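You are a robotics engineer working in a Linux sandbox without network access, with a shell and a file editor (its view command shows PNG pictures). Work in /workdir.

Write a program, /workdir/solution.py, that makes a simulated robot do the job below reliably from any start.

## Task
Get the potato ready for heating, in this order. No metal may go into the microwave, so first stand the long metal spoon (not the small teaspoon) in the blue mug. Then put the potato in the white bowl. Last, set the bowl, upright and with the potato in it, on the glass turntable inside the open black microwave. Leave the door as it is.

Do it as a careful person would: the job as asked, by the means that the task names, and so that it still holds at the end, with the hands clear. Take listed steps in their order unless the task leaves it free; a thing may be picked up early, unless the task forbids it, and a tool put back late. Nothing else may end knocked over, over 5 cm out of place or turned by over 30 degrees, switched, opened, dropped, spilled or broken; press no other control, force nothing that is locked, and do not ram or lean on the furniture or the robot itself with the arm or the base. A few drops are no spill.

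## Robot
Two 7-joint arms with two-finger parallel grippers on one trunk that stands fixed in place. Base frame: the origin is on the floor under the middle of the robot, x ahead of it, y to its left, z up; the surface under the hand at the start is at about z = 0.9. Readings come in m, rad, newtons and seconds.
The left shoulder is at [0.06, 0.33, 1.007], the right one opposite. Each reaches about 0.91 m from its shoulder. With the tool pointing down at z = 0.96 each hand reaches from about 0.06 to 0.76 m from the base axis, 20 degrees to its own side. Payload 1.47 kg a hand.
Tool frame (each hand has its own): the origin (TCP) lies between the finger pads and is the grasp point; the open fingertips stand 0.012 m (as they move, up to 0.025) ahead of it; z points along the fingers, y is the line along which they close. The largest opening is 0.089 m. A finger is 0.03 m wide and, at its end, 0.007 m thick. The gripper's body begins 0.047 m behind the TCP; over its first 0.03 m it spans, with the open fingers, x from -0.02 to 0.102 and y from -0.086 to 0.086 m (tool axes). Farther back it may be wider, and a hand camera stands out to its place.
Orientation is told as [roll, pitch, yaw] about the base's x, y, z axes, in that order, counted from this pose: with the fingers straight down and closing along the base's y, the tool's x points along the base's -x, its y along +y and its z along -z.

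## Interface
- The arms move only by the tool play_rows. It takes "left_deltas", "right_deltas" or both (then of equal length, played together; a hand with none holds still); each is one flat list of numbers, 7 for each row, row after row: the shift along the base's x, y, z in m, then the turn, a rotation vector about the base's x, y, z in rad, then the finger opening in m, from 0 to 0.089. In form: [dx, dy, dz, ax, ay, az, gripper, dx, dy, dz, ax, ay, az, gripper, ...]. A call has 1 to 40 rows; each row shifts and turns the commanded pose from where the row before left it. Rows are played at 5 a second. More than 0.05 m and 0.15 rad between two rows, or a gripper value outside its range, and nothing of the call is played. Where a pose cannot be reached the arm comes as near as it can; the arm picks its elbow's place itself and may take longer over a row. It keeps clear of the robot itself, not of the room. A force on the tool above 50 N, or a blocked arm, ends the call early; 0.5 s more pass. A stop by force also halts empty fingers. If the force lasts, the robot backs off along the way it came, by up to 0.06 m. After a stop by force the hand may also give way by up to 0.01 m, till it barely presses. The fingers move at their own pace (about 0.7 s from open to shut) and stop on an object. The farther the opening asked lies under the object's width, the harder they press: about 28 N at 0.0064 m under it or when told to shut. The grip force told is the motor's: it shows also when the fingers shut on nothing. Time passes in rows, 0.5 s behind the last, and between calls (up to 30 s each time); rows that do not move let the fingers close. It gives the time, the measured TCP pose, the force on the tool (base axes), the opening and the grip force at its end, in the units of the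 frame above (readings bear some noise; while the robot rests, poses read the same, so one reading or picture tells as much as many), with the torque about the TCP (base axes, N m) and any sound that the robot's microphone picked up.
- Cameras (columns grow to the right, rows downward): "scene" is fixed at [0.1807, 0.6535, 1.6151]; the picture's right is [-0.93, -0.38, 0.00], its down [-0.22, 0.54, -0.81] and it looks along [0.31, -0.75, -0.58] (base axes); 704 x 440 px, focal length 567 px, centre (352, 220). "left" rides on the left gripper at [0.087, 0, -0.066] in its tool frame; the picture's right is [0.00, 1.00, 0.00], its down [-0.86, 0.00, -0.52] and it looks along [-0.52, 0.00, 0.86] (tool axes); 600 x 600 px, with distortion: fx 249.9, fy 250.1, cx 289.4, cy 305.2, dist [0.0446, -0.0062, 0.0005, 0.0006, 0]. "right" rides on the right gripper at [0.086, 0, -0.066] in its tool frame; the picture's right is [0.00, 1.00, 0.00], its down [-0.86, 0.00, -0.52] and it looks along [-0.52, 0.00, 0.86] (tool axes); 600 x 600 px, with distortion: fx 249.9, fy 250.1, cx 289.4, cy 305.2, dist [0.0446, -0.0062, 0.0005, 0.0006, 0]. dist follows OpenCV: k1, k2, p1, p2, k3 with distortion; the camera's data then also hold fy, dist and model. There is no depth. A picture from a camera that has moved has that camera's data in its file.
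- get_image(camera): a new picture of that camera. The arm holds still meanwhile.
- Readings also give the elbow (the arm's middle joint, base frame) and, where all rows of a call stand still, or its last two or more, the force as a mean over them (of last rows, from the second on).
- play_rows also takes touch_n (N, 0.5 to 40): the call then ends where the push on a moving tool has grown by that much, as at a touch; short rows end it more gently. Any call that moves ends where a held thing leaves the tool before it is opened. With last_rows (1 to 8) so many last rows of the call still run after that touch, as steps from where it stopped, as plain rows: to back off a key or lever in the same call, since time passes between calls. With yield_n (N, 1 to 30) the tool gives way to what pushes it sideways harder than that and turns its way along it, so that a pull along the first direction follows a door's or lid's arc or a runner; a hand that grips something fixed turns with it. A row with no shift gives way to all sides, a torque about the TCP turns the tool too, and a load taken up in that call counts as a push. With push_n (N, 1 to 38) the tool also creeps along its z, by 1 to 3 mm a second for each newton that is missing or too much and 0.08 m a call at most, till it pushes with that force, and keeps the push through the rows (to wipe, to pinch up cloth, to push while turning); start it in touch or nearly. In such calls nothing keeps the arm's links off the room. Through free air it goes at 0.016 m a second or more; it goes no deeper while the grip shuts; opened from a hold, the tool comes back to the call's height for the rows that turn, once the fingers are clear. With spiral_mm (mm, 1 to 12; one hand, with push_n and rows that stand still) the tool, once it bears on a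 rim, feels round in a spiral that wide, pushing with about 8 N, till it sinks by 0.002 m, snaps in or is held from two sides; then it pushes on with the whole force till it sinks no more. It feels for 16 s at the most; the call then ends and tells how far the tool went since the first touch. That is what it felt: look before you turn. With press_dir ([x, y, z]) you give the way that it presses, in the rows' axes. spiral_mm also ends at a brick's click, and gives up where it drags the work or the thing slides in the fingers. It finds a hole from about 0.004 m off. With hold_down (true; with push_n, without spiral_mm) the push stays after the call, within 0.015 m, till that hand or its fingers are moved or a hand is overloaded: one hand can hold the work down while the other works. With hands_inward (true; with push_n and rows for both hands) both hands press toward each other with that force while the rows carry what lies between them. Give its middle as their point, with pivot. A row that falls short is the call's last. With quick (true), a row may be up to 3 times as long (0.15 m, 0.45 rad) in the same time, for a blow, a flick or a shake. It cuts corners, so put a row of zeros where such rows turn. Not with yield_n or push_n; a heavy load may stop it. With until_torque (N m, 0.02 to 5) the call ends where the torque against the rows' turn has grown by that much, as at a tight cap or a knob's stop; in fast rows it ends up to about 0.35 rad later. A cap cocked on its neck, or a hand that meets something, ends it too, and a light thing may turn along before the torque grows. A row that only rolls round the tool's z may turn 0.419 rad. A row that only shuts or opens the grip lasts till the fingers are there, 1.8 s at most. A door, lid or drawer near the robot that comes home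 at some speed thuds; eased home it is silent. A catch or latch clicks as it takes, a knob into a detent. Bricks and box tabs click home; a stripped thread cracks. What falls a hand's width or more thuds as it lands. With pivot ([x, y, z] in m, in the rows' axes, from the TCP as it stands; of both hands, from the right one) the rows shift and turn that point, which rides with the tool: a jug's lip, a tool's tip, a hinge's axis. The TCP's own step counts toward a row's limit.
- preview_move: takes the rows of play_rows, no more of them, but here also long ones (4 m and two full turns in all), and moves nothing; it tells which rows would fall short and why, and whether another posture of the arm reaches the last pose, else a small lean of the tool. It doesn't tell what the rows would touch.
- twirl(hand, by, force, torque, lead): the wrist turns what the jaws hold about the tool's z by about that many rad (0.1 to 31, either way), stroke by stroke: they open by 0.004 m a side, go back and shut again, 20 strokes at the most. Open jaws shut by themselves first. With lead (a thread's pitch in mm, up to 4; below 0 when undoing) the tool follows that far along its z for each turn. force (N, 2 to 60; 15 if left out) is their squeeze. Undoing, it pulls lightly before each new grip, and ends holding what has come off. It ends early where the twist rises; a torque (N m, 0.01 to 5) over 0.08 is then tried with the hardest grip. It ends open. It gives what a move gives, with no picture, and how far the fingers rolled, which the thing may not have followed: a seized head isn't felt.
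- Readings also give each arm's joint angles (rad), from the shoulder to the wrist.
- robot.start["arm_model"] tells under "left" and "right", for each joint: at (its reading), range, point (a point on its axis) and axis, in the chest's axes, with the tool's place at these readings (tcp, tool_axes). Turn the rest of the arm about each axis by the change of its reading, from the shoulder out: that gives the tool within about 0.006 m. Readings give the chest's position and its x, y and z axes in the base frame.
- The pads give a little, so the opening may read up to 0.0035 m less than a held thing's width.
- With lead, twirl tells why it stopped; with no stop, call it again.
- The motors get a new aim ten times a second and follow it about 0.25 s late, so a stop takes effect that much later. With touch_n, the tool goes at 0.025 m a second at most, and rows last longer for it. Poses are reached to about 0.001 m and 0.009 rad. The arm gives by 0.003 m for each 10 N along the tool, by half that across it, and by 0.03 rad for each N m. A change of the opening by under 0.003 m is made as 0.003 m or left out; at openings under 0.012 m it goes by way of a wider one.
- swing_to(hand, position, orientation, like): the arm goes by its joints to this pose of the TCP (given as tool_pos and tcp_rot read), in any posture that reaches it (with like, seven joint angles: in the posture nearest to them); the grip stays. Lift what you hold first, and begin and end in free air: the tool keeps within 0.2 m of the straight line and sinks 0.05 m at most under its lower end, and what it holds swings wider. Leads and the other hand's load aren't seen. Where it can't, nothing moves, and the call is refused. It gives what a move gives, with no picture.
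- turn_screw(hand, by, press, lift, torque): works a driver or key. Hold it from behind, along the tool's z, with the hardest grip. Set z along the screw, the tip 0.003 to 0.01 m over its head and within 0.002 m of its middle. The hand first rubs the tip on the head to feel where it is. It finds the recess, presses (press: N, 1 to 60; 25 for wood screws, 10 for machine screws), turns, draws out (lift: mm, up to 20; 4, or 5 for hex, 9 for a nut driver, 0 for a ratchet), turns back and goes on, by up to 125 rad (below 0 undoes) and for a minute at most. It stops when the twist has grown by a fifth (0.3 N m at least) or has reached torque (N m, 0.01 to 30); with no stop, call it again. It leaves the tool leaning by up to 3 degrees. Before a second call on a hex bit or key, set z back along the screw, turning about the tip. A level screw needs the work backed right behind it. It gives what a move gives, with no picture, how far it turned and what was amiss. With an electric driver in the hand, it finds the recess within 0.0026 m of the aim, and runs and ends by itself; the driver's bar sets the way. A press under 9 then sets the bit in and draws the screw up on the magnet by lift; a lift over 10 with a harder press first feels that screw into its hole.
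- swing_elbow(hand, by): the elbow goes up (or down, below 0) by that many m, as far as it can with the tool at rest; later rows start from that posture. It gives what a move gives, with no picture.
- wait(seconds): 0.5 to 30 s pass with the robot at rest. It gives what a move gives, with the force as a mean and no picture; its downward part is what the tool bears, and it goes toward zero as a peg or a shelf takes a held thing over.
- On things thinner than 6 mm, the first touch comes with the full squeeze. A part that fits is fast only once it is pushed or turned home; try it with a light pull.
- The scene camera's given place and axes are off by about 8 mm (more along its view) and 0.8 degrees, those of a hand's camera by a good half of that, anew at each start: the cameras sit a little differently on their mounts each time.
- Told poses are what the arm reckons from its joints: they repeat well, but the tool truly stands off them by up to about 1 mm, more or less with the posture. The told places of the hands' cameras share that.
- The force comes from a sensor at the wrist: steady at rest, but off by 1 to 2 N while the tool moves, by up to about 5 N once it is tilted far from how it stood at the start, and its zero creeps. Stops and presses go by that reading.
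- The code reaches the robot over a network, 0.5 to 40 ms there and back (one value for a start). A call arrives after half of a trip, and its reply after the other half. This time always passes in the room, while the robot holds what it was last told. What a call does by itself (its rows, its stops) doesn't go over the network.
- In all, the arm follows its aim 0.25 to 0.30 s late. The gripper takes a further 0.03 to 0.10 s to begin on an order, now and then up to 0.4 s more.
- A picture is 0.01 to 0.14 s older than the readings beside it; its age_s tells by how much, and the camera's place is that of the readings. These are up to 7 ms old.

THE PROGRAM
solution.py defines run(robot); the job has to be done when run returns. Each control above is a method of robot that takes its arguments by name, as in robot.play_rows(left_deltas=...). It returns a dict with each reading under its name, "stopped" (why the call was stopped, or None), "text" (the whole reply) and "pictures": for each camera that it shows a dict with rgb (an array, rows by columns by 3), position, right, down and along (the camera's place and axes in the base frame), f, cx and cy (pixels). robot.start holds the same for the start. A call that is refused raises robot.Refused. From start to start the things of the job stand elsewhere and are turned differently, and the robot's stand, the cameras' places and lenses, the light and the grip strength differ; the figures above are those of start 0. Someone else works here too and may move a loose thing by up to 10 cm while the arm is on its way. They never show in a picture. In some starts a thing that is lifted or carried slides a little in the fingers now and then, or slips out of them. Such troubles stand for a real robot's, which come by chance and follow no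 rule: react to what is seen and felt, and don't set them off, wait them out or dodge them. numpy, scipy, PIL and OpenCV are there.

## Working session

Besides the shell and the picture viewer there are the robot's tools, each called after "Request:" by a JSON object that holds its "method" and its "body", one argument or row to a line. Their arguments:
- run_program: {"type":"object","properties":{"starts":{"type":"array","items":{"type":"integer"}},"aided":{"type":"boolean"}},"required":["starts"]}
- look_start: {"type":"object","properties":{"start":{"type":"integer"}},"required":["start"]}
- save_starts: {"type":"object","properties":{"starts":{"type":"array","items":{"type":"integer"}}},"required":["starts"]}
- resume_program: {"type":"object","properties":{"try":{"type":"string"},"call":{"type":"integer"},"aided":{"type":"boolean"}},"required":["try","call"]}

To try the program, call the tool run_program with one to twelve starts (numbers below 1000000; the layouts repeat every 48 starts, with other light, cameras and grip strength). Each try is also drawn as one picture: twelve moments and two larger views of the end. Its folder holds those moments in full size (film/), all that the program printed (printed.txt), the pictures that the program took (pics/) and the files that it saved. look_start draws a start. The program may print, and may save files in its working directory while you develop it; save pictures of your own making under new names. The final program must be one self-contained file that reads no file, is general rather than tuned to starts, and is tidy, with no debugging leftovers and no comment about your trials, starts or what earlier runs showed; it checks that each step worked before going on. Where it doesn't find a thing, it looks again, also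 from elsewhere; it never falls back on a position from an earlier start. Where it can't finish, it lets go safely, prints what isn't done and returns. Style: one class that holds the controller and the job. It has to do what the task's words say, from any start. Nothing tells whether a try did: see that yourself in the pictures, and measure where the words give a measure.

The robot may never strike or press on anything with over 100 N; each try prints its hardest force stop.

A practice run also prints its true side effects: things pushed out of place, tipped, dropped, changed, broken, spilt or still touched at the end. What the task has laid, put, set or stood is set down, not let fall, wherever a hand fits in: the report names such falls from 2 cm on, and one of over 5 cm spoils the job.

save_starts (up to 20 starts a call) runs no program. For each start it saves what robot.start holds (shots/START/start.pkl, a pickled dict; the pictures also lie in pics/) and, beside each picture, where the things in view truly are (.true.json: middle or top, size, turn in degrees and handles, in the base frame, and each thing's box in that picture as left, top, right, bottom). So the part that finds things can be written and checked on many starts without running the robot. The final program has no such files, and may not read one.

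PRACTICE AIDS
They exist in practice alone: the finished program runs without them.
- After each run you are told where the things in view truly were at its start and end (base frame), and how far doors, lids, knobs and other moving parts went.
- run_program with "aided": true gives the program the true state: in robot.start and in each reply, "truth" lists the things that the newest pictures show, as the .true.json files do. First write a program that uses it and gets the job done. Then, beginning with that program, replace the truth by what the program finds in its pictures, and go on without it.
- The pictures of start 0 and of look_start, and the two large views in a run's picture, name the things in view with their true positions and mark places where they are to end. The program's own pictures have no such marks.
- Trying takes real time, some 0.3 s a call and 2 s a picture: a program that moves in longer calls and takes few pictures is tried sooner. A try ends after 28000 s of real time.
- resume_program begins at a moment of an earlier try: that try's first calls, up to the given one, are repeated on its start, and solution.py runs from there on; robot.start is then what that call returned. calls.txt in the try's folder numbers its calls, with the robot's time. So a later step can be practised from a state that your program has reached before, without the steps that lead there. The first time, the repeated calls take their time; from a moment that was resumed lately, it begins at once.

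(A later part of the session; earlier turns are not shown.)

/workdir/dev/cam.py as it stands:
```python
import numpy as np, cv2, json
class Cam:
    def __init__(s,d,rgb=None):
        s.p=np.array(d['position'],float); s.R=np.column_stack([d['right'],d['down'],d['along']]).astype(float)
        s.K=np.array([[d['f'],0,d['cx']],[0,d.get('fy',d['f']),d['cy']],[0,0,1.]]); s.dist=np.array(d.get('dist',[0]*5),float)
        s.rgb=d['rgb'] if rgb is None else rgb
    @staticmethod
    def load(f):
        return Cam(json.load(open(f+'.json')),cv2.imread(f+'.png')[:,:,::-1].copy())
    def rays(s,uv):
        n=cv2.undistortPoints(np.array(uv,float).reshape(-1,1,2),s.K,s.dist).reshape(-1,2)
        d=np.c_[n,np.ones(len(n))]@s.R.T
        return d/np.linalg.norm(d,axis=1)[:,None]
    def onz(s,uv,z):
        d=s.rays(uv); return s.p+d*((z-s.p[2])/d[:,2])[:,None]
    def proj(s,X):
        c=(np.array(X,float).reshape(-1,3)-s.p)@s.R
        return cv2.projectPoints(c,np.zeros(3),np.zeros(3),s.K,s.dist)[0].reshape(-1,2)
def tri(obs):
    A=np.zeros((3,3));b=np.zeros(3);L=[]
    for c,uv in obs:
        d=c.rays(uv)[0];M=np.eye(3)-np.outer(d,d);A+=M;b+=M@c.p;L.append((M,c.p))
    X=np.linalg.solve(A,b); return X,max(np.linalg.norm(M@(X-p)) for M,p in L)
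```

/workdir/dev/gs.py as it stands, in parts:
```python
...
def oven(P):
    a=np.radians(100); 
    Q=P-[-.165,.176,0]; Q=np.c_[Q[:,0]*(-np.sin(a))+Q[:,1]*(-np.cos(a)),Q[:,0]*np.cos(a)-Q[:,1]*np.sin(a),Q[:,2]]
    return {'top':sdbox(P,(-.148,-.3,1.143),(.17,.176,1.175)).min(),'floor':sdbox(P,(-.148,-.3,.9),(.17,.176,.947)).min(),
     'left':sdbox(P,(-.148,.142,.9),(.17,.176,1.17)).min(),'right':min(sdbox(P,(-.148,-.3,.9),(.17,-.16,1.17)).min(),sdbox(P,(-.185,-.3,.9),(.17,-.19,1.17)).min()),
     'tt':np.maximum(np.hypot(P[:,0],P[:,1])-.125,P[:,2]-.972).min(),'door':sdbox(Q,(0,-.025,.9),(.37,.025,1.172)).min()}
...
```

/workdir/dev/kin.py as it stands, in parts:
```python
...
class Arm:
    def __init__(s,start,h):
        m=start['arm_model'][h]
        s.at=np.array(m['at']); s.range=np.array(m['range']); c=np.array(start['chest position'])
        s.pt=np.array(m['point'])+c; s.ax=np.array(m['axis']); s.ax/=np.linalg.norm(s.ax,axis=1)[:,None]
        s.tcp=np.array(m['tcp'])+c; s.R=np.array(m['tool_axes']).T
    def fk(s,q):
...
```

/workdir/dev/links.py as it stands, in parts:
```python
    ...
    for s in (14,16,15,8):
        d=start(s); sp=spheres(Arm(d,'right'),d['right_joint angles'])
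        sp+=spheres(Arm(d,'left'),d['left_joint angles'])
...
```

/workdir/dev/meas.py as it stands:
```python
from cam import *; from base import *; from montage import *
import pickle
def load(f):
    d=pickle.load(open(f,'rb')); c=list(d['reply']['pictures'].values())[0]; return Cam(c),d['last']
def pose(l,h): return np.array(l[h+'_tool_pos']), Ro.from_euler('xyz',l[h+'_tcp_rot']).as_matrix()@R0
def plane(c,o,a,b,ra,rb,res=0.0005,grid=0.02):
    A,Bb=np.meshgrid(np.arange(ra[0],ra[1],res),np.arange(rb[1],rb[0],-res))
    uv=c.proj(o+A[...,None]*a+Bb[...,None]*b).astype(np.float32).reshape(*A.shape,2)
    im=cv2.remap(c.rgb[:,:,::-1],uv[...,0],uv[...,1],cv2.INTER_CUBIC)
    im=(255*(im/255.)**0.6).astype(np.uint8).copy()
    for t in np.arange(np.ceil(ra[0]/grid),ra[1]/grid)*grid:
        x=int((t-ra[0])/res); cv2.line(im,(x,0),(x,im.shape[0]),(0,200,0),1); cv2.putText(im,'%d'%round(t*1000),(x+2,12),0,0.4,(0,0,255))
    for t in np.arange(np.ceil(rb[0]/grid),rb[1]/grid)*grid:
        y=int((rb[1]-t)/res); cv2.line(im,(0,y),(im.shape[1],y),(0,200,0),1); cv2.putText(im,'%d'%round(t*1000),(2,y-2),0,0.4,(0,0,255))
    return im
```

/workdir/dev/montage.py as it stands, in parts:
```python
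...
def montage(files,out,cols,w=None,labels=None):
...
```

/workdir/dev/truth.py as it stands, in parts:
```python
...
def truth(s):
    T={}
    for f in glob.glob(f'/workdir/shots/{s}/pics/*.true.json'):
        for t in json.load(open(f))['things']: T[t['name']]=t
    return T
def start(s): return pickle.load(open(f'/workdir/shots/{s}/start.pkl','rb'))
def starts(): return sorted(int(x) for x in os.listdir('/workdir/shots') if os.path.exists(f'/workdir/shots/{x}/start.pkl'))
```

View /tmp/a.png

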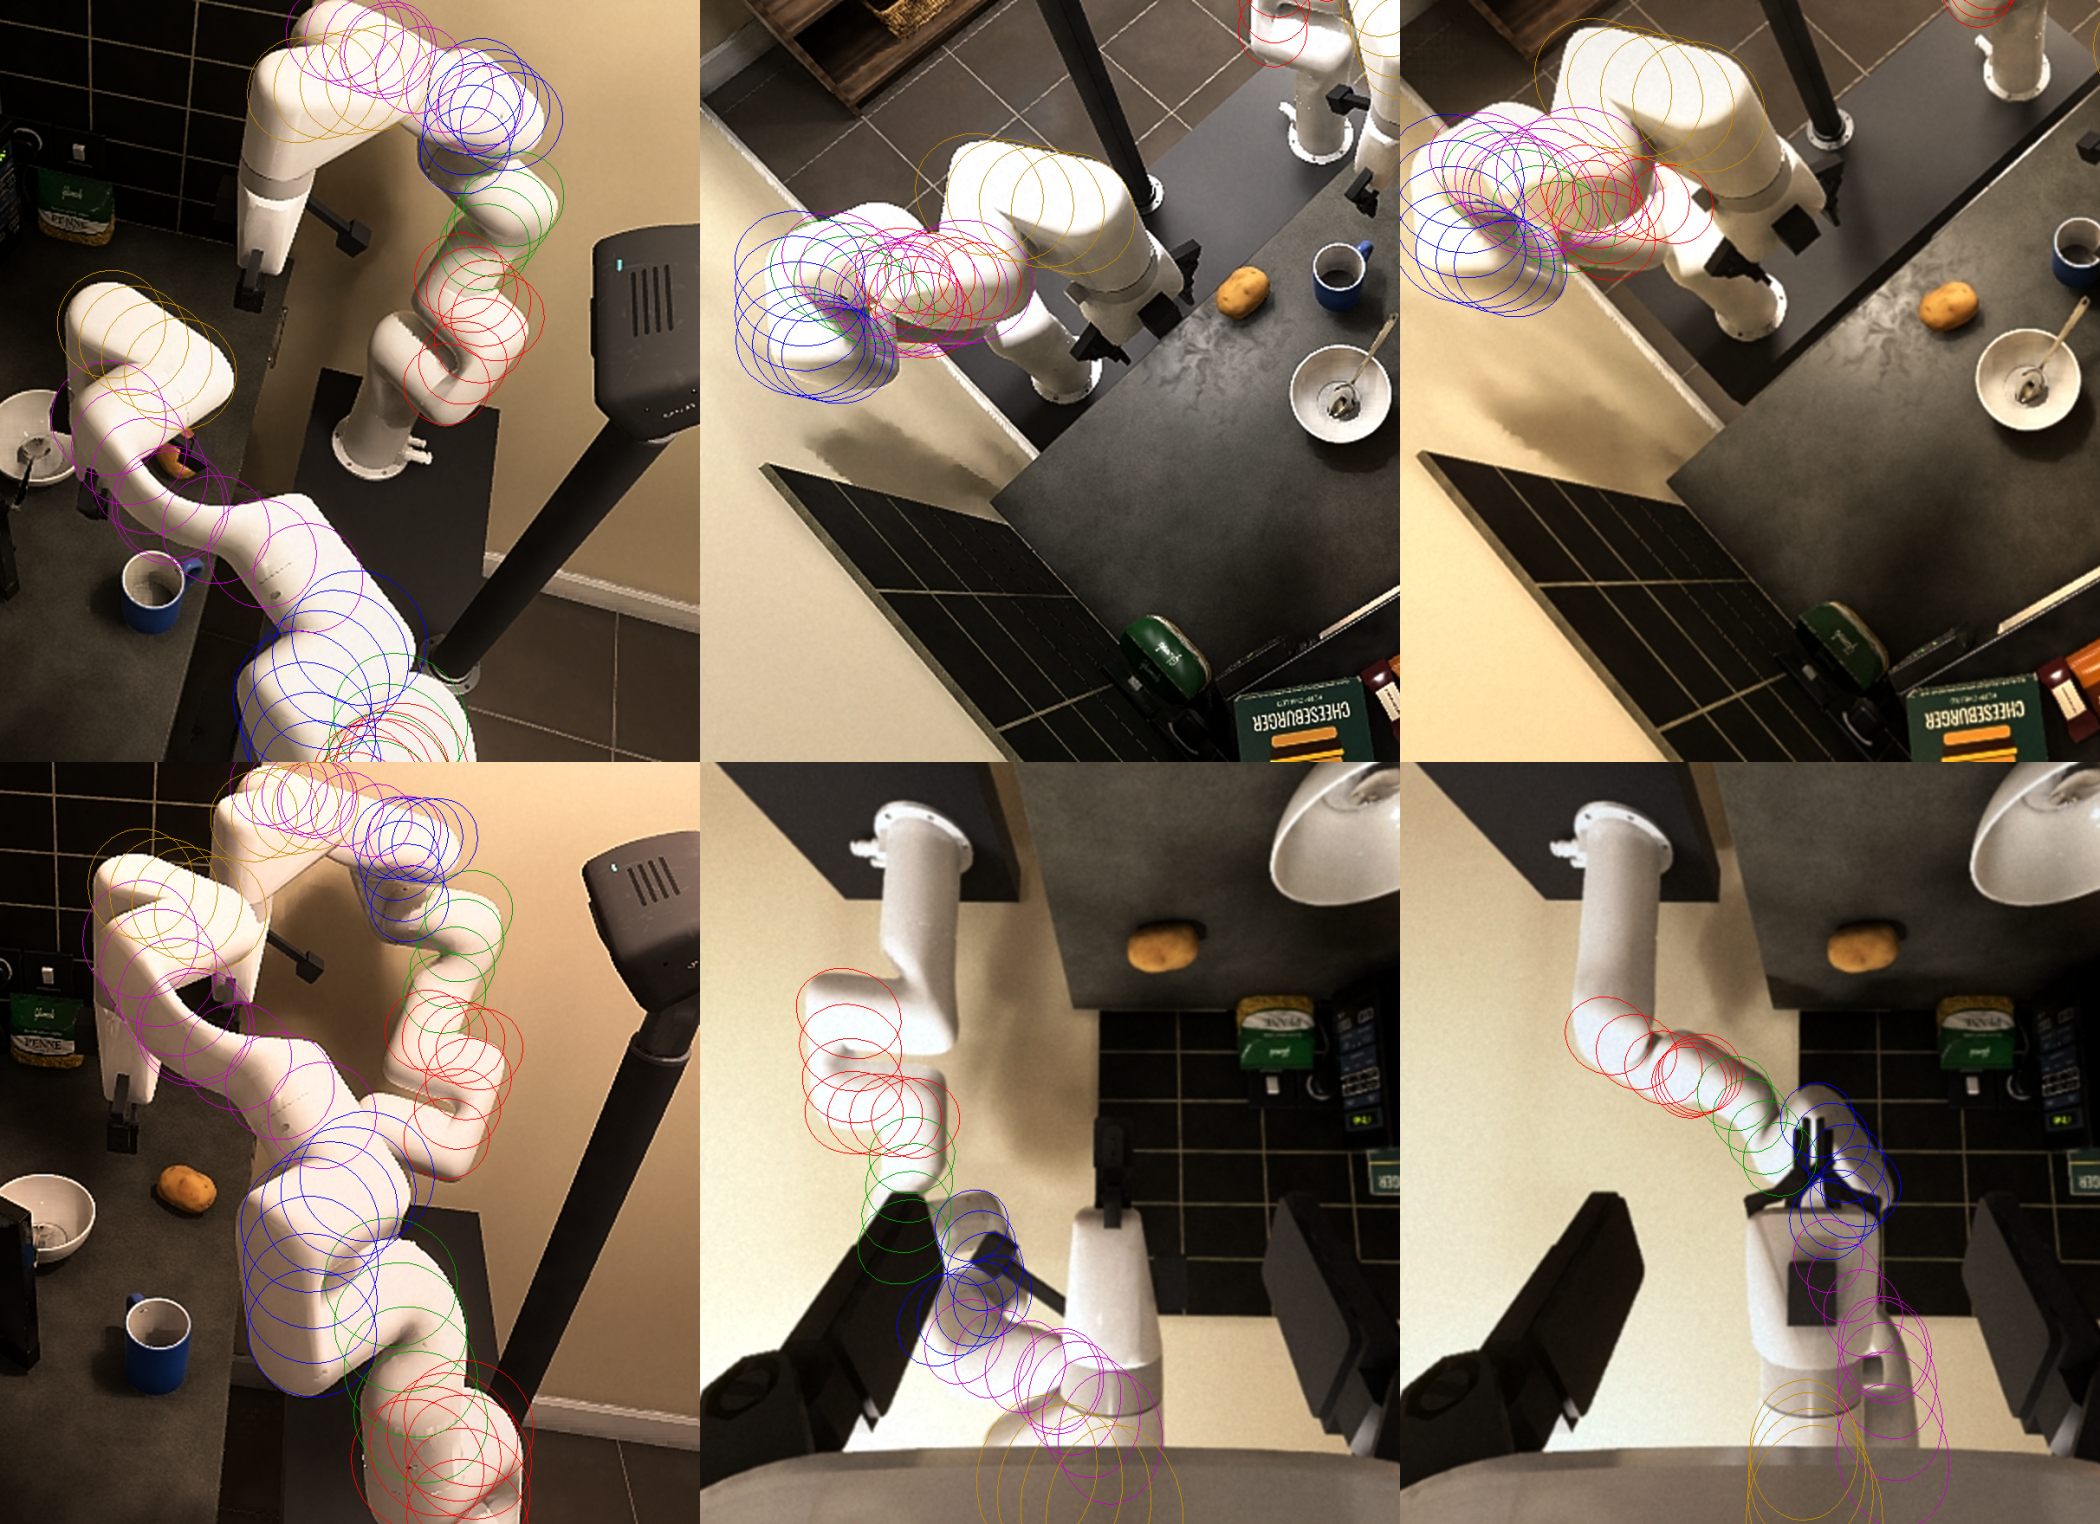

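```bash
cd /workdir/dev; python3 -c "
from meas import *; from truth import *
np.set_printoptions(precision=3,suppress=True)
c=Cam.load('../runs/005_start12/pics/021_right'); print(c.onz([(560,245)],0.74))
print(tri([(Cam(start(14)['pictures']['scene']),(300+665/700*404,310/700*404)),(Cam(start(7)['pictures']['scene']),(300+(2010-1400)/700*404,190/700*404))]))
a=np.radians(99); u=np.array([np.cos(a),np.sin(a),0])
A=[];Dd=[];Tp=[]
for s in starts()[:46]:
    T=truth(s); c=Cam(start(s)['pictures']['right']); o=np.array(T['spoon']['centre']); o[2]=0
    if abs(c.p[1]-o[1])<0.2: A.append(plane(c,o,u,np.array([0,0,1.]),(-0.12,0.11),(0.88,1.04),0.0003))
    O=np.array(T['microwave cavity']['top'])*[1,1,0]
    Tp.append(plane(c,O+[0,0,0.912],np.array([0,-1.,0]),np.array([1.,0,0]),(-0.45,0.36),(-0.7,0.0),0.0012,0.05))
    c=Cam(start(s)['pictures']['left'])
    if c.p[2]>1.28: Dd.append(plane(c,O+[0,0,1.172],np.array([0,-1.,0]),np.array([1.,0,0]),(-0.5,-0.1),(-0.5,-0.05),0.0008,0.05))
montage([np.mean(A,0).astype(np.uint8),np.mean(Tp,0).astype(np.uint8),np.mean(Dd,0).astype(np.uint8)],'/tmp/a.png',3)
"
```

```text
[[-0.105  0.011  0.74 ]]
(array([-0.08 , -0.084,  1.46 ]), np.float64(0.008649951858679667))
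```

View /tmp/a.png

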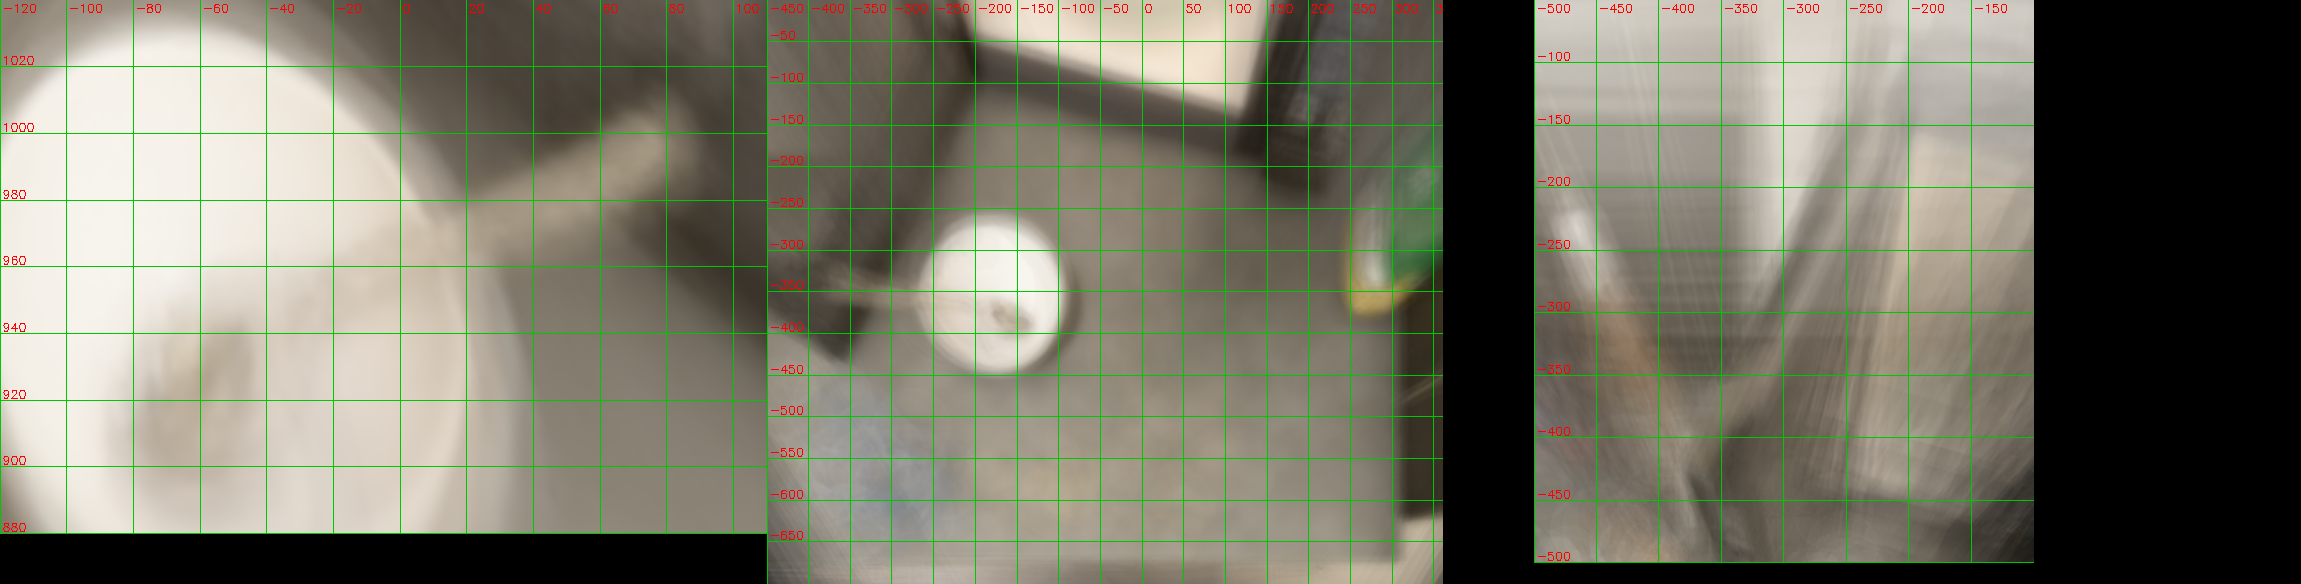

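```bash
mkdir -p /workdir/src; cd /workdir/src; cat > a_head.py <<'E'
"""Stand the spoon in the mug, put the potato in the bowl, set the bowl in the microwave.

The right hand does the work; the left hand holds its camera over the counter. Each move is
tried first on a model of the arm and of what the cameras have found.
"""
import itertools
from types import SimpleNamespace as Record

import cv2
import numpy as np
from scipy import ndimage, optimize
from scipy.spatial.transform import Rotation

UP = np.array([0.0, 0.0, 1.0])
HAND_DOWN = np.diag([-1.0, 1.0, -1.0])
WIDE = 0.089
COUNTER = 0.9

# Sizes of the things, in m.
BOWL_RADIUS, BOWL_HEIGHT, BOWL_FLOOR = 0.0745, 0.068, 0.009
BOWL_WALL = np.array([[0.0, 0.005], [0.028, 0.005], [0.042, 0.015], [0.053, 0.025],
                      [0.061, 0.037], [0.0665, 0.049], [0.0725, 0.066]])  # (radius, height), mid-wall
BOWL_FLARE = 17.0  # degrees by which the wall leans out at the rim
MUG_RADIUS, MUG_HEIGHT, MUG_FLOOR, MUG_HANDLE = 0.039, 0.095, 0.008, 0.078
POTATO_HALF = np.array([0.0455, 0.033, 0.0265])
SPOON_LENGTH, SPOON_GRIP = 0.189, 0.150  # the grip is counted from the tip of the head

# The microwave in its own frame: origin under the turntable's middle, x inward, y to the left.
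OVEN_FRONT, OVEN_BACK, OVEN_RIGHT, OVEN_LEFT = -0.148, 0.135, -0.160, 0.142
OVEN_FLOOR, OVEN_CEILING, TURNTABLE = COUNTER + 0.047, COUNTER + 0.143 + 0.1, COUNTER + 0.065
TURNTABLE_RADIUS = 0.1225
DOOR_HINGE, DOOR_LENGTH, DOOR_ANGLE = (-0.1555, 0.176), 0.378, 169.5

# Capsules round the right arm's links, all joints at zero, from the shoulder: joint, ends, radius.
LINKS = [(1, (0, 0.07, 0), (0, 0.07, 0.13), 0.056),
         (1, (0, 0.07, 0.13), (0, -0.005, 0.135), 0.056),
         (2, (0, 0, 0.19), (0.052, 0.025, 0.293), 0.055),
         (3, (0.052, -0.068, 0.293), (-0.025, -0.065, 0.37), 0.052),
         (3, (-0.025, -0.065, 0.37), (-0.025, 0.005, 0.38), 0.052),
         (4, (-0.025, 0, 0.44), (-0.025, -0.06, 0.55), 0.043),
         (4, (-0.025, -0.06, 0.55), (-0.025, -0.06, 0.636), 0.047),
         (5, (-0.025, 0.015, 0.636), (-0.101, 0, 0.636), 0.047),
         (6, (-0.101, 0, 0.66), (-0.101, 0, 0.73), 0.040)]


class Unfinished(Exception):
    """A step cannot be done."""


# ---------------------------------------------------------------- geometry

def norm(v):
    return np.linalg.norm(v, axis=-1)


def unit(v):
    v = np.asarray(v, float)
    return v / norm(v)[..., None]


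def turn(axis, degrees):
    return Rotation.from_rotvec(unit(axis) * np.radians(degrees)).as_matrix()


def level(degrees):
    """The horizontal unit vector with this heading."""
    return np.array([np.cos(np.radians(degrees)), np.sin(np.radians(degrees)), 0.0])


def heading_of(v):
    return float(np.degrees(np.arctan2(v[1], v[0])))


def at_height(point, z):
    return np.array([point[0], point[1], z])


def axes(z, x):
    """The rotation matrix with this z axis and its x axis nearest to x."""
    z = unit(z)
    x = unit(x - z * (z @ x))
    return np.column_stack([x, np.cross(z, x), z])


def hand_axes(heading, tilt=0.0, roll=0.0):
    """Fingers down, tilted toward the heading and rolled to its left; the camera is behind."""
    return turn(UP, heading) @ turn([0, -1, 0], tilt) @ turn([1, 0, 0], roll) @ HAND_DOWN


def turn_between(first, second):
    return Rotation.from_matrix(second @ np.swapaxes(first, -1, -2)).as_rotvec()


def in_steps(poses, shift=0.012, angle=0.08):
    """Poses along the straight legs between the given ones, both ends included."""
    steps = [poses[0]]
    for (p, r), (q, s) in zip(poses, poses[1:]):
        twist = turn_between(r, s)
        count = max(1, int(np.ceil(max(norm(q - p) / shift, norm(twist) / angle))))
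        shares = np.arange(1, count + 1) / count
        turns = Rotation.from_rotvec(np.outer(shares, twist)).as_matrix()
        steps += [(p + share * (q - p), t @ r) for share, t in zip(shares, turns)]
    return steps


def ring(radius, count):
    angles = np.linspace(0, 2 * np.pi, count, endpoint=False)
    return radius * np.column_stack([np.cos(angles), np.sin(angles), np.zeros(count)])


def grid(*ranges):
    return np.array(list(itertools.product(*ranges)), float)


def hand_points(opening):
    """Points on the outside of the hand, in tool axes, at this opening."""
    crank = np.arcsin((opening / 2 - 0.009) / 0.055)
    tip, inner = 0.055 * np.cos(crank) - 0.030, opening / 2
    knuckle = [0.035 + 0.057 * np.sin(crank + 0.42), -0.091 + 0.057 * np.cos(crank + 0.42)]
    finger = np.vstack([
        grid([-0.016, 0, 0.016], [inner, inner + 0.007], tip - np.linspace(0, 0.038, 5)),
        grid([-0.01, 0.01], [inner + 0.014], tip - np.linspace(0.009, 0.04, 4)),
        np.linspace([-0.014, inner + 0.014, tip - 0.04], [-0.008, *knuckle], 5),
        np.linspace([0.014, inner + 0.014, tip - 0.04], [0.008, *knuckle], 5),
        np.linspace([0, *knuckle], [0, 0.05, -0.085], 3)])
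    body = [grid([-0.02, 0, 0.026], np.linspace(-0.044, 0.044, 5), [-0.047])]
    circle = ring(1, 20)
    for share in np.linspace(0.05, 1, 8):
        x, y, _ = (np.sign(circle) * np.abs(circle) ** (0.35 + 0.3 * share)).T
        x = x * np.where(x > 0, min(0.028 + 0.014 * share, 0.037), 0.021 + 0.016 * share)
        body.append(np.column_stack([x, y * (0.051 - 0.006 * share ** 3), 0 * x - 0.047 - 0.093 * share]))
    body += [ring(0.038, 14) - z * UP for z in np.linspace(0.155, 0.215, 5)]
    body.append(grid([-0.056], [-0.016, 0, 0.016], np.linspace(-0.122, -0.08, 4)))
    body.append(grid([-0.01, 0.01], [-0.053], [-0.172, -0.15]))
    camera = grid([-0.0135, 0, 0.0135], [-0.014, 0, 0.014], [-0.024, -0.012, 0]) @ axes(
        [-0.517, 0, 0.856], np.array([1.0, 0, 0])).T + [0.087, 0, -0.066]
    strut = np.linspace([0.037, 0, -0.118], [0.087, 0, -0.085], 5)
    return np.vstack([finger, finger * [1, -1, 1], *body, camera, strut])


def bowl_points():
    """Points on the outside of a bowl that stands at the origin."""
    return np.vstack([ring(0.032, 12)] + [ring(r + 0.002, 24) + (z + 0.002) * UP for r, z in BOWL_WALL[3::3]])


# ---------------------------------------------------------------- solids, as distance functions

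def box(origin, heading, low, high):
    frame, middle, half = turn(UP, heading), np.add(high, low) / 2, np.subtract(high, low) / 2

    def distance(points):
        outside = np.abs((points - origin) @ frame - middle) - half
        return norm(np.maximum(outside, 0)) + np.minimum(outside.max(-1), 0)
    return distance


def cylinder(centre, radius, top):
    def distance(points):
        side, above = norm(points[..., :2] - centre[:2]) - radius, points[..., 2] - top
        return np.hypot(np.maximum(side, 0), np.maximum(above, 0)) + np.minimum(np.maximum(side, above), 0)
    return distance


def capsule(first, second, radius):
    def distance(points):
        share = np.clip((points - first) @ (second - first) / norm(second - first) ** 2, 0, 1)
        return norm(points - first - share[..., None] * (second - first)) - radius
    return distance


def balls(centres, radii):
    def distance(points):
        squares = (points ** 2).sum(-1)[..., None] - 2 * points @ centres.T + (centres ** 2).sum(-1)
        return (np.sqrt(np.maximum(squares, 0)) - radii).min(-1)
    return distance


def bowl_shell(foot):
    pieces = [capsule(a, b, 0.0025) for a, b in zip(BOWL_WALL, BOWL_WALL[1:])]

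    def distance(points):
        section = np.stack([norm(points[..., :2] - foot[:2]), points[..., 2] - foot[2]], -1)
        return np.min([piece(section) for piece in pieces], axis=0)
    return distance

E
cat > c_motion.py <<'E'

# ---------------------------------------------------------------- the controller and the job

class PotatoJob:
    def __init__(self, robot):
        self.robot = robot
        self.state = robot.start
        self.random = np.random.default_rng(0)
        self.arms = {hand: self.arm_at_zero(hand) for hand in ("left", "right")}
        self.opening = {"left": WIDE, "right": WIDE}
        self.mounts = {hand: np.zeros(6) for hand in self.arms}
        self.oven = self.bowl = self.mug = self.potato = self.spoon = None
        self.first_reach = self.reach_to_the_right()

    # ------------------------------------------------------------ arm model

    def arm_at_zero(self, hand):
        """The arm's joint axes, tool and link spheres with all joints at zero."""
        model = self.robot.start["arm_model"][hand]
        chest = np.array(self.robot.start["chest position"])
        arm = Record(points=np.array(model["point"]) + chest, axes=unit(model["axis"]),
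                     tcp=np.array(model["tcp"]) + chest, limits=np.array(model["range"]),
                     tool=Rotation.from_matrix(np.array(model["tool_axes"]).T).as_matrix())
        zero = self.forward(arm, -np.array([model["at"]]))
        arm.points, arm.axes, arm.tcp, arm.tool = zero.points[0], zero.axes[0], zero.tcp[0], zero.tool[0]
        mirror = np.array([1, -1 if hand == "left" else 1, 1])
        arm.centres = arm.points[0] + mirror * np.vstack([np.linspace(a, b, 4) for _, a, b, _ in LINKS])
        arm.joint_of = np.repeat([link[0] for link in LINKS], 4)
        arm.radii = np.repeat([link[3] for link in LINKS], 4)
        return arm

    @staticmethod
    def forward(arm, postures):
        """Forward kinematics for many postures at once."""
        count = len(postures)
        own = Rotation.from_rotvec((postures[:, :, None] * arm.axes).reshape(-1, 3)).as_matrix()
        own = own.reshape(count, 7, 3, 3)
        turns, shifts = np.empty((count, 7, 3, 3)), np.empty((count, 7, 3))
        total, shift = np.eye(3), np.zeros(3)
        for joint, point in enumerate(arm.points):
            shift = shift + total @ point
            total = total @ own[:, joint]
            shift = shift - total @ point
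            turns[:, joint], shifts[:, joint] = total, shift
        return Record(turns=turns, shifts=shifts, tcp=total @ arm.tcp + shift, tool=total @ arm.tool,
                      points=np.einsum("njab,jb->nja", turns, arm.points) + shifts,
                      axes=np.einsum("njab,jb->nja", turns, arm.axes))

    @staticmethod
    def jacobian(chain):
        levers = np.cross(chain.axes, chain.tcp[:, None] - chain.points)
        return np.concatenate([levers, 0.3 * chain.axes], axis=2).transpose(0, 2, 1)

    def solve(self, hand, postures, pose, rounds):
        """Bring each posture to the pose by least joint motion, as the arm does; tell which got there."""
        arm = self.arms[hand]
        for left in range(rounds, -1, -1):
            chain = self.forward(arm, postures)
            error = np.hstack([pose[0] - chain.tcp, 0.3 * turn_between(chain.tool, pose[1])])
            if not left or norm(error).max() < 2e-4:
                break
            jacobian = self.jacobian(chain)
            across = jacobian.transpose(0, 2, 1)
            step = (across @ np.linalg.solve(jacobian @ across + 1e-4 * np.eye(6), error[..., None]))[..., 0]
            step *= np.minimum(1, 0.35 / (np.abs(step).max(1, keepdims=True) + 1e-9))
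            postures = np.clip(postures + step, *arm.limits.T)
        inside = ((postures > arm.limits[:, 0] + 0.06) & (postures < arm.limits[:, 1] - 0.06)).all(1)
        return postures, inside & (norm(error) < 0.001) & (postures[:, 3] > 0.6)

    def postures_for(self, hand, pose):
        seeds = grid([-1.4, -0.7, 0, 0.7, 1.4], [0.2], [-1.2, -0.4, 0.4, 1.2], [1.7], [0], [1.4], [-2, 0, 2])
        postures, reached = self.solve(hand, np.vstack([self.joints(hand), seeds]), pose, 40)
        return postures[reached]

    def link_centres(self, hand, chain):
        arm = self.arms[hand]
        turns, shifts = chain.turns[:, arm.joint_of], chain.shifts[:, arm.joint_of]
        return np.einsum("nkab,kb->nka", turns, arm.centres) + shifts

    def reach_to_the_right(self):
        arm = self.arms["right"]
        centres = self.link_centres("right", self.forward(arm, self.joints("right")[None]))[0]
        return (centres[:, 1] - arm.radii).min()

    # ------------------------------------------------------------ room model

    def in_oven(self, x, y, z=0.0):
        return at_height(self.oven.centre, z) + turn(UP, self.oven.heading) @ [x, y, 0]

    def solids(self, hand, ignore=()):
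        """What the arm has to keep clear of, but for the things named in ignore."""
        origin = np.zeros(3)
        other = "left" if hand == "right" else "right"
        chain = self.forward(self.arms[other], self.joints(other)[None])
        spots = np.array([[0, -0.05, -0.015], [0, 0.05, -0.015], [0, -0.045, -0.07], [0, 0.045, -0.07],
                          [0.075, 0, -0.08], [0, 0, -0.12]]) @ chain.tool[0].T + chain.tcp[0]
        found = {"post": cylinder(np.array([-0.1, 0.0]), 0.09, 2.0),
                 "other arm": balls(np.vstack([self.link_centres(other, chain)[0], spots]),
                                    np.append(self.arms[other].radii, [0.05] * len(spots)) + 0.015)}
        if self.oven is None:
            found["unseen"] = box(origin, 0, (0.3, -2, 0), (2, 2, COUNTER + 0.255))
            found["unseen far"] = box(origin, 0, (0.62, -2, 0), (2, 2, 3))
            found["wall"] = lambda points: points[..., 1] - min(self.first_reach - 0.008, -0.48)
        else:
            found.update(self.oven_solids())
        if self.bowl is not None:
            found["bowl"] = bowl_shell(self.bowl)
        if self.mug is not None:
            found["mug"] = cylinder(self.mug.centre, MUG_RADIUS, COUNTER + MUG_HEIGHT)
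            if self.mug.handle is None:
                found["mug handle"] = cylinder(self.mug.centre, MUG_HANDLE, COUNTER + 0.085)
            else:
                found["mug handle"] = box(self.mug.centre, self.mug.handle, (0, -0.01, 0), (MUG_HANDLE, 0.01, 0.085))
        if self.potato is not None:
            half = level(self.potato.heading) * (POTATO_HALF[0] - 0.029)
            found["potato"] = capsule(self.potato.centre - half, self.potato.centre + half, 0.031)
        if self.spoon is not None:
            found["spoon"] = capsule(self.spoon.tip, self.spoon.end, self.spoon.doubt + 0.008)
        return {name: solid for name, solid in found.items() if name not in ignore}

    def oven_solids(self):
        """The microwave with its door, the counter, and the side wall that its back corner stands at."""
        place = (at_height(self.oven.centre, 0), self.oven.heading)
        top = COUNTER + 0.275
        corner = self.in_oven(0.14, -0.285)
        hinge = (self.in_oven(*DOOR_HINGE), self.oven.heading + DOOR_ANGLE)
        return {"counter": box(np.zeros(3), 0, (0.17, -2, 0), (2, 2, COUNTER)),
                "wall": lambda points: points[..., 1] - corner[1],
                "oven floor": box(*place, (OVEN_FRONT, -0.3, 0), (0.2, 0.18, OVEN_FLOOR)),
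                "oven roof": box(*place, (OVEN_FRONT, -0.3, OVEN_CEILING), (0.2, 0.18, top + 0.1)),
                "oven left": box(*place, (OVEN_FRONT, OVEN_LEFT, 0), (0.2, 0.18, top)),
                "oven right": box(*place, (OVEN_FRONT, -0.3, 0), (0.2, OVEN_RIGHT, top)),
                "oven back": box(*place, (OVEN_BACK, -0.3, 0), (0.2, 0.18, top)),
                "panel": box(*place, (OVEN_FRONT - 0.035, -0.3, 0), (0, -0.185, top)),
                "corner": box(at_height(corner, 0), 0, (-0.41, 0, 0), (0, 0.095, COUNTER + 0.17)),
                "turntable": cylinder(self.oven.centre, TURNTABLE_RADIUS, TURNTABLE + 0.006),
                "door": box(*hinge, (0, -0.025, 0), (DOOR_LENGTH, 0.017, top)),
                "latch": box(*hinge, (DOOR_LENGTH - 0.035, 0, COUNTER + 0.05), (DOOR_LENGTH, 0.032, top - 0.04))}

    @staticmethod
    def gaps(solids, points, radii=0.0):
        """For each set of points (second-last axis), the least distance to any of the solids."""
        low, high = points.min(-2), points.max(-2)
        middle, spread = (low + high) / 2, norm(high - low) / 2 + np.max(radii)
        least = np.full(len(points), 0.05)
        for solid in solids.values():
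            near = solid(middle) - spread < least
            if near.any():
                least[near] = np.minimum(least[near], (solid(points[near]) - radii).min(-1))
        return least

    def tool_gap(self, points, poses, ignore=(), hand="right"):
        """The least room that these points, given in tool axes, have on the way through the poses."""
        steps = in_steps(poses)
        places, turns = np.array([p for p, _ in steps]), np.array([r for _, r in steps])
        return self.gaps(self.solids(hand, ignore), points @ turns.transpose(0, 2, 1) + places[:, None]).min()

    def arm_gaps(self, hand, postures, solids, with_hand=False):
        """For each posture the least room of the links, against the solids and the arm itself."""
        arm = self.arms[hand]
        chain = self.forward(arm, postures)
        centres = self.link_centres(hand, chain)
        least = self.gaps(solids, centres, arm.radii)
        points = hand_points(self.opening[hand]) @ chain.tool.transpose(0, 2, 1) + chain.tcp[:, None]
        if with_hand:
            least = np.minimum(least, self.gaps(solids, points))
        inner, outer = arm.joint_of <= 2, np.flatnonzero(arm.joint_of >= 4)[4:]
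        wrist = norm(centres[:, outer, None] - centres[:, None, inner]) - arm.radii[outer, None] - arm.radii[inner]
        lens = chain.tool @ [0.09, 0, -0.08] + chain.tcp
        own = norm(centres[:, arm.joint_of <= 4] - lens[:, None]) - arm.radii[arm.joint_of <= 4] - 0.025
        base = cylinder(arm.points[0], 0.065, arm.points[0][2] + 0.05)
        return np.min([least, wrist.min((1, 2)), own.min(1), base(points[:, ::6]).min(1),
                       (base(centres[:, outer]) - arm.radii[outer]).min(1)], axis=0)

    def path_gaps(self, hand, postures, poses, ignore=()):
        """For each starting posture, the links' least room on the way through the poses; -1 if it falls short."""
        solids = self.solids(hand, ignore)
        least, alive = np.full(len(postures), 0.05), np.arange(len(postures))
        for pose in in_steps(poses, 0.025, 0.12):
            following, reached = self.solve(hand, postures, pose, 4)
            reached &= np.abs(following - postures).max(1) < 0.4
            room = np.where(reached, self.arm_gaps(hand, following, solids), -1)
            least[alive] = np.minimum(least[alive], room)
            postures, alive = following[room > 0], alive[room > 0]
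            if not len(alive):
                break
        return least

    def best_posture(self, hand, poses, ignore=()):
        """The posture at the first pose from which the arm follows the others best, or None."""
        postures = self.postures_for(hand, poses[0])
        if not len(postures):
            return None
        room = self.path_gaps(hand, postures, poses, ignore)
        merit = np.minimum(room, 0.035) - 0.002 * norm(postures - self.joints(hand))
        return postures[np.argmax(np.where(room > 0.01, merit, -1))] if room.max() > 0.01 else None

    # ------------------------------------------------------------ moving

    def joints(self, hand):
        return np.array(self.state[hand + "_joint angles"])

    def pose(self, hand="right"):
        turned = Rotation.from_euler("xyz", self.state[hand + "_tcp_rot"]).as_matrix()
        return np.array(self.state[hand + "_tool_pos"]), turned @ HAND_DOWN

    def joint_route(self, hand, goal):
        """Postures that lead to the goal through free air, or None."""
        solids, start = self.solids(hand), self.joints(hand)
        arm = self.arms[hand]
        needed = min(0.015, self.arm_gaps(hand, np.array([start, goal]), solids, True).min() - 0.002)

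        def free(first, second):
            line = np.linspace(first, second, int(np.abs(second - first).max() / 0.04) + 2)
            return all(self.arm_gaps(hand, part, solids, True).min() > needed for part in (line[::6], line))

        def raised(posture, by):
            chain = self.forward(arm, posture[None])
            return self.solve(hand, posture[None], (chain.tcp[0] + by * UP, chain.tool[0]), 12)[0][0]

        if free(start, goal):
            return [goal]
        ends = [(start, goal)] + [(raised(start, by), raised(goal, by)) for by in (0.06, 0.12, 0.2)]
        ends = [(a, b) for a, b in ends if free(start, a) and free(b, goal)]
        for spread in np.linspace(0, 0.8, 40):
            for first, last in ends:
                middle = np.clip((first + last) / 2 + self.random.normal(0, spread, 7), *(0.95 * arm.limits.T))
                if free(first, middle) and free(middle, last):
                    return [first, middle, last, goal]
        return None

    def swing_through(self, hand, route):
        """Go by the joints through these postures; tell whether the arm got there."""
        for goal in route:
            start = self.joints(hand)
            away = np.abs((goal - start) * [1, 1, 1, 1, 1, 1, 0.6]).max()
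            if away < 0.01:
                continue
            for posture in np.linspace(start, goal, int(away / 0.7) + 2)[1:]:
                chain = self.forward(self.arms[hand], posture[None])
                angles = Rotation.from_matrix(chain.tool[0] @ HAND_DOWN).as_euler("xyz")
                try:
                    self.state = self.robot.swing_to(hand=hand, position=chain.tcp[0].tolist(),
                                                     orientation=angles.tolist(), like=posture.tolist())
                except self.robot.Refused:
                    return False
                if self.state["stopped"] or np.abs(self.joints(hand) - posture).max() > 0.3:
                    return False
        return True

    def swing(self, hand, goal):
        route = self.joint_route(hand, goal)
        return route is not None and self.swing_through(hand, route)

    def free_the_elbow(self, poses, ignore=()):
        """See that the right arm can follow the poses, if need be by turning its elbow with the tool at rest."""
        here, solids = self.pose(), self.solids("right", ignore)
        postures = self.joints("right")[None]
        as_it_is = self.path_gaps("right", postures, [here] + poses, ignore)[0]
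        if as_it_is > 0.012:
            return True
        walks = []
        for sign in (1, -1):
            walk, way = [postures[0]], None
            for _ in range(24):
                idle = np.linalg.svd(self.jacobian(self.forward(self.arms["right"], walk[-1][None]))[0])[2][-1]
                way = idle * (sign if way is None else np.sign(idle @ way))
                following, reached = self.solve("right", (walk[-1] + 0.15 * way)[None], here, 4)
                if not reached[0] or self.arm_gaps("right", following, solids)[0] < 0.008:
                    break
                walk.append(following[0])
            walks += [walk[1:end + 1] for end in range(1, len(walk))]
        if walks:
            room = self.path_gaps("right", np.array([walk[-1] for walk in walks]), [here] + poses, ignore)
            best = np.argmax(np.minimum(room, 0.03) - 0.0005 * np.array([len(walk) for walk in walks]))
            if room[best] > max(as_it_is, 0.006):
                return self.swing_through("right", walks[best][::-3][::-1])
        return as_it_is > 0.004

    def play(self, rows, **options):
        self.state = self.robot.play_rows(right_deltas=np.ravel(rows).tolist(), **options)
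        return not self.state["stopped"]

    def follow(self, poses, speed=0.12, **options):
        """Move the right hand along straight legs through the poses; tell whether nothing stopped it."""
        steps = in_steps([self.pose()] + poses, speed / 5, min(0.12, speed))
        rows = [[*(q - p), *turn_between(r, s), self.opening["right"]] for (p, r), (q, s) in zip(steps, steps[1:])]
        return all(self.play(rows[first:first + 40], **options) for first in range(0, len(rows), 40))

    def set_fingers(self, opening, rows=2):
        """Bring the right fingers to this opening, over so many rows; give the opening that they reach."""
        begin = min(self.state["right_opening"], WIDE)
        self.opening["right"] = opening
        self.play([[0] * 6 + [max(0.0, value)] for value in np.linspace(begin, opening, rows)[1:]]
                  + [[0] * 6 + [opening]] * 2)
        return self.state["right_opening"]

    def weight(self):
        """The downward force on the right hand, at rest."""
        self.state = self.robot.wait(seconds=0.6)
        return -self.state["right_force"][2]
E
```

```text
(no output)
```

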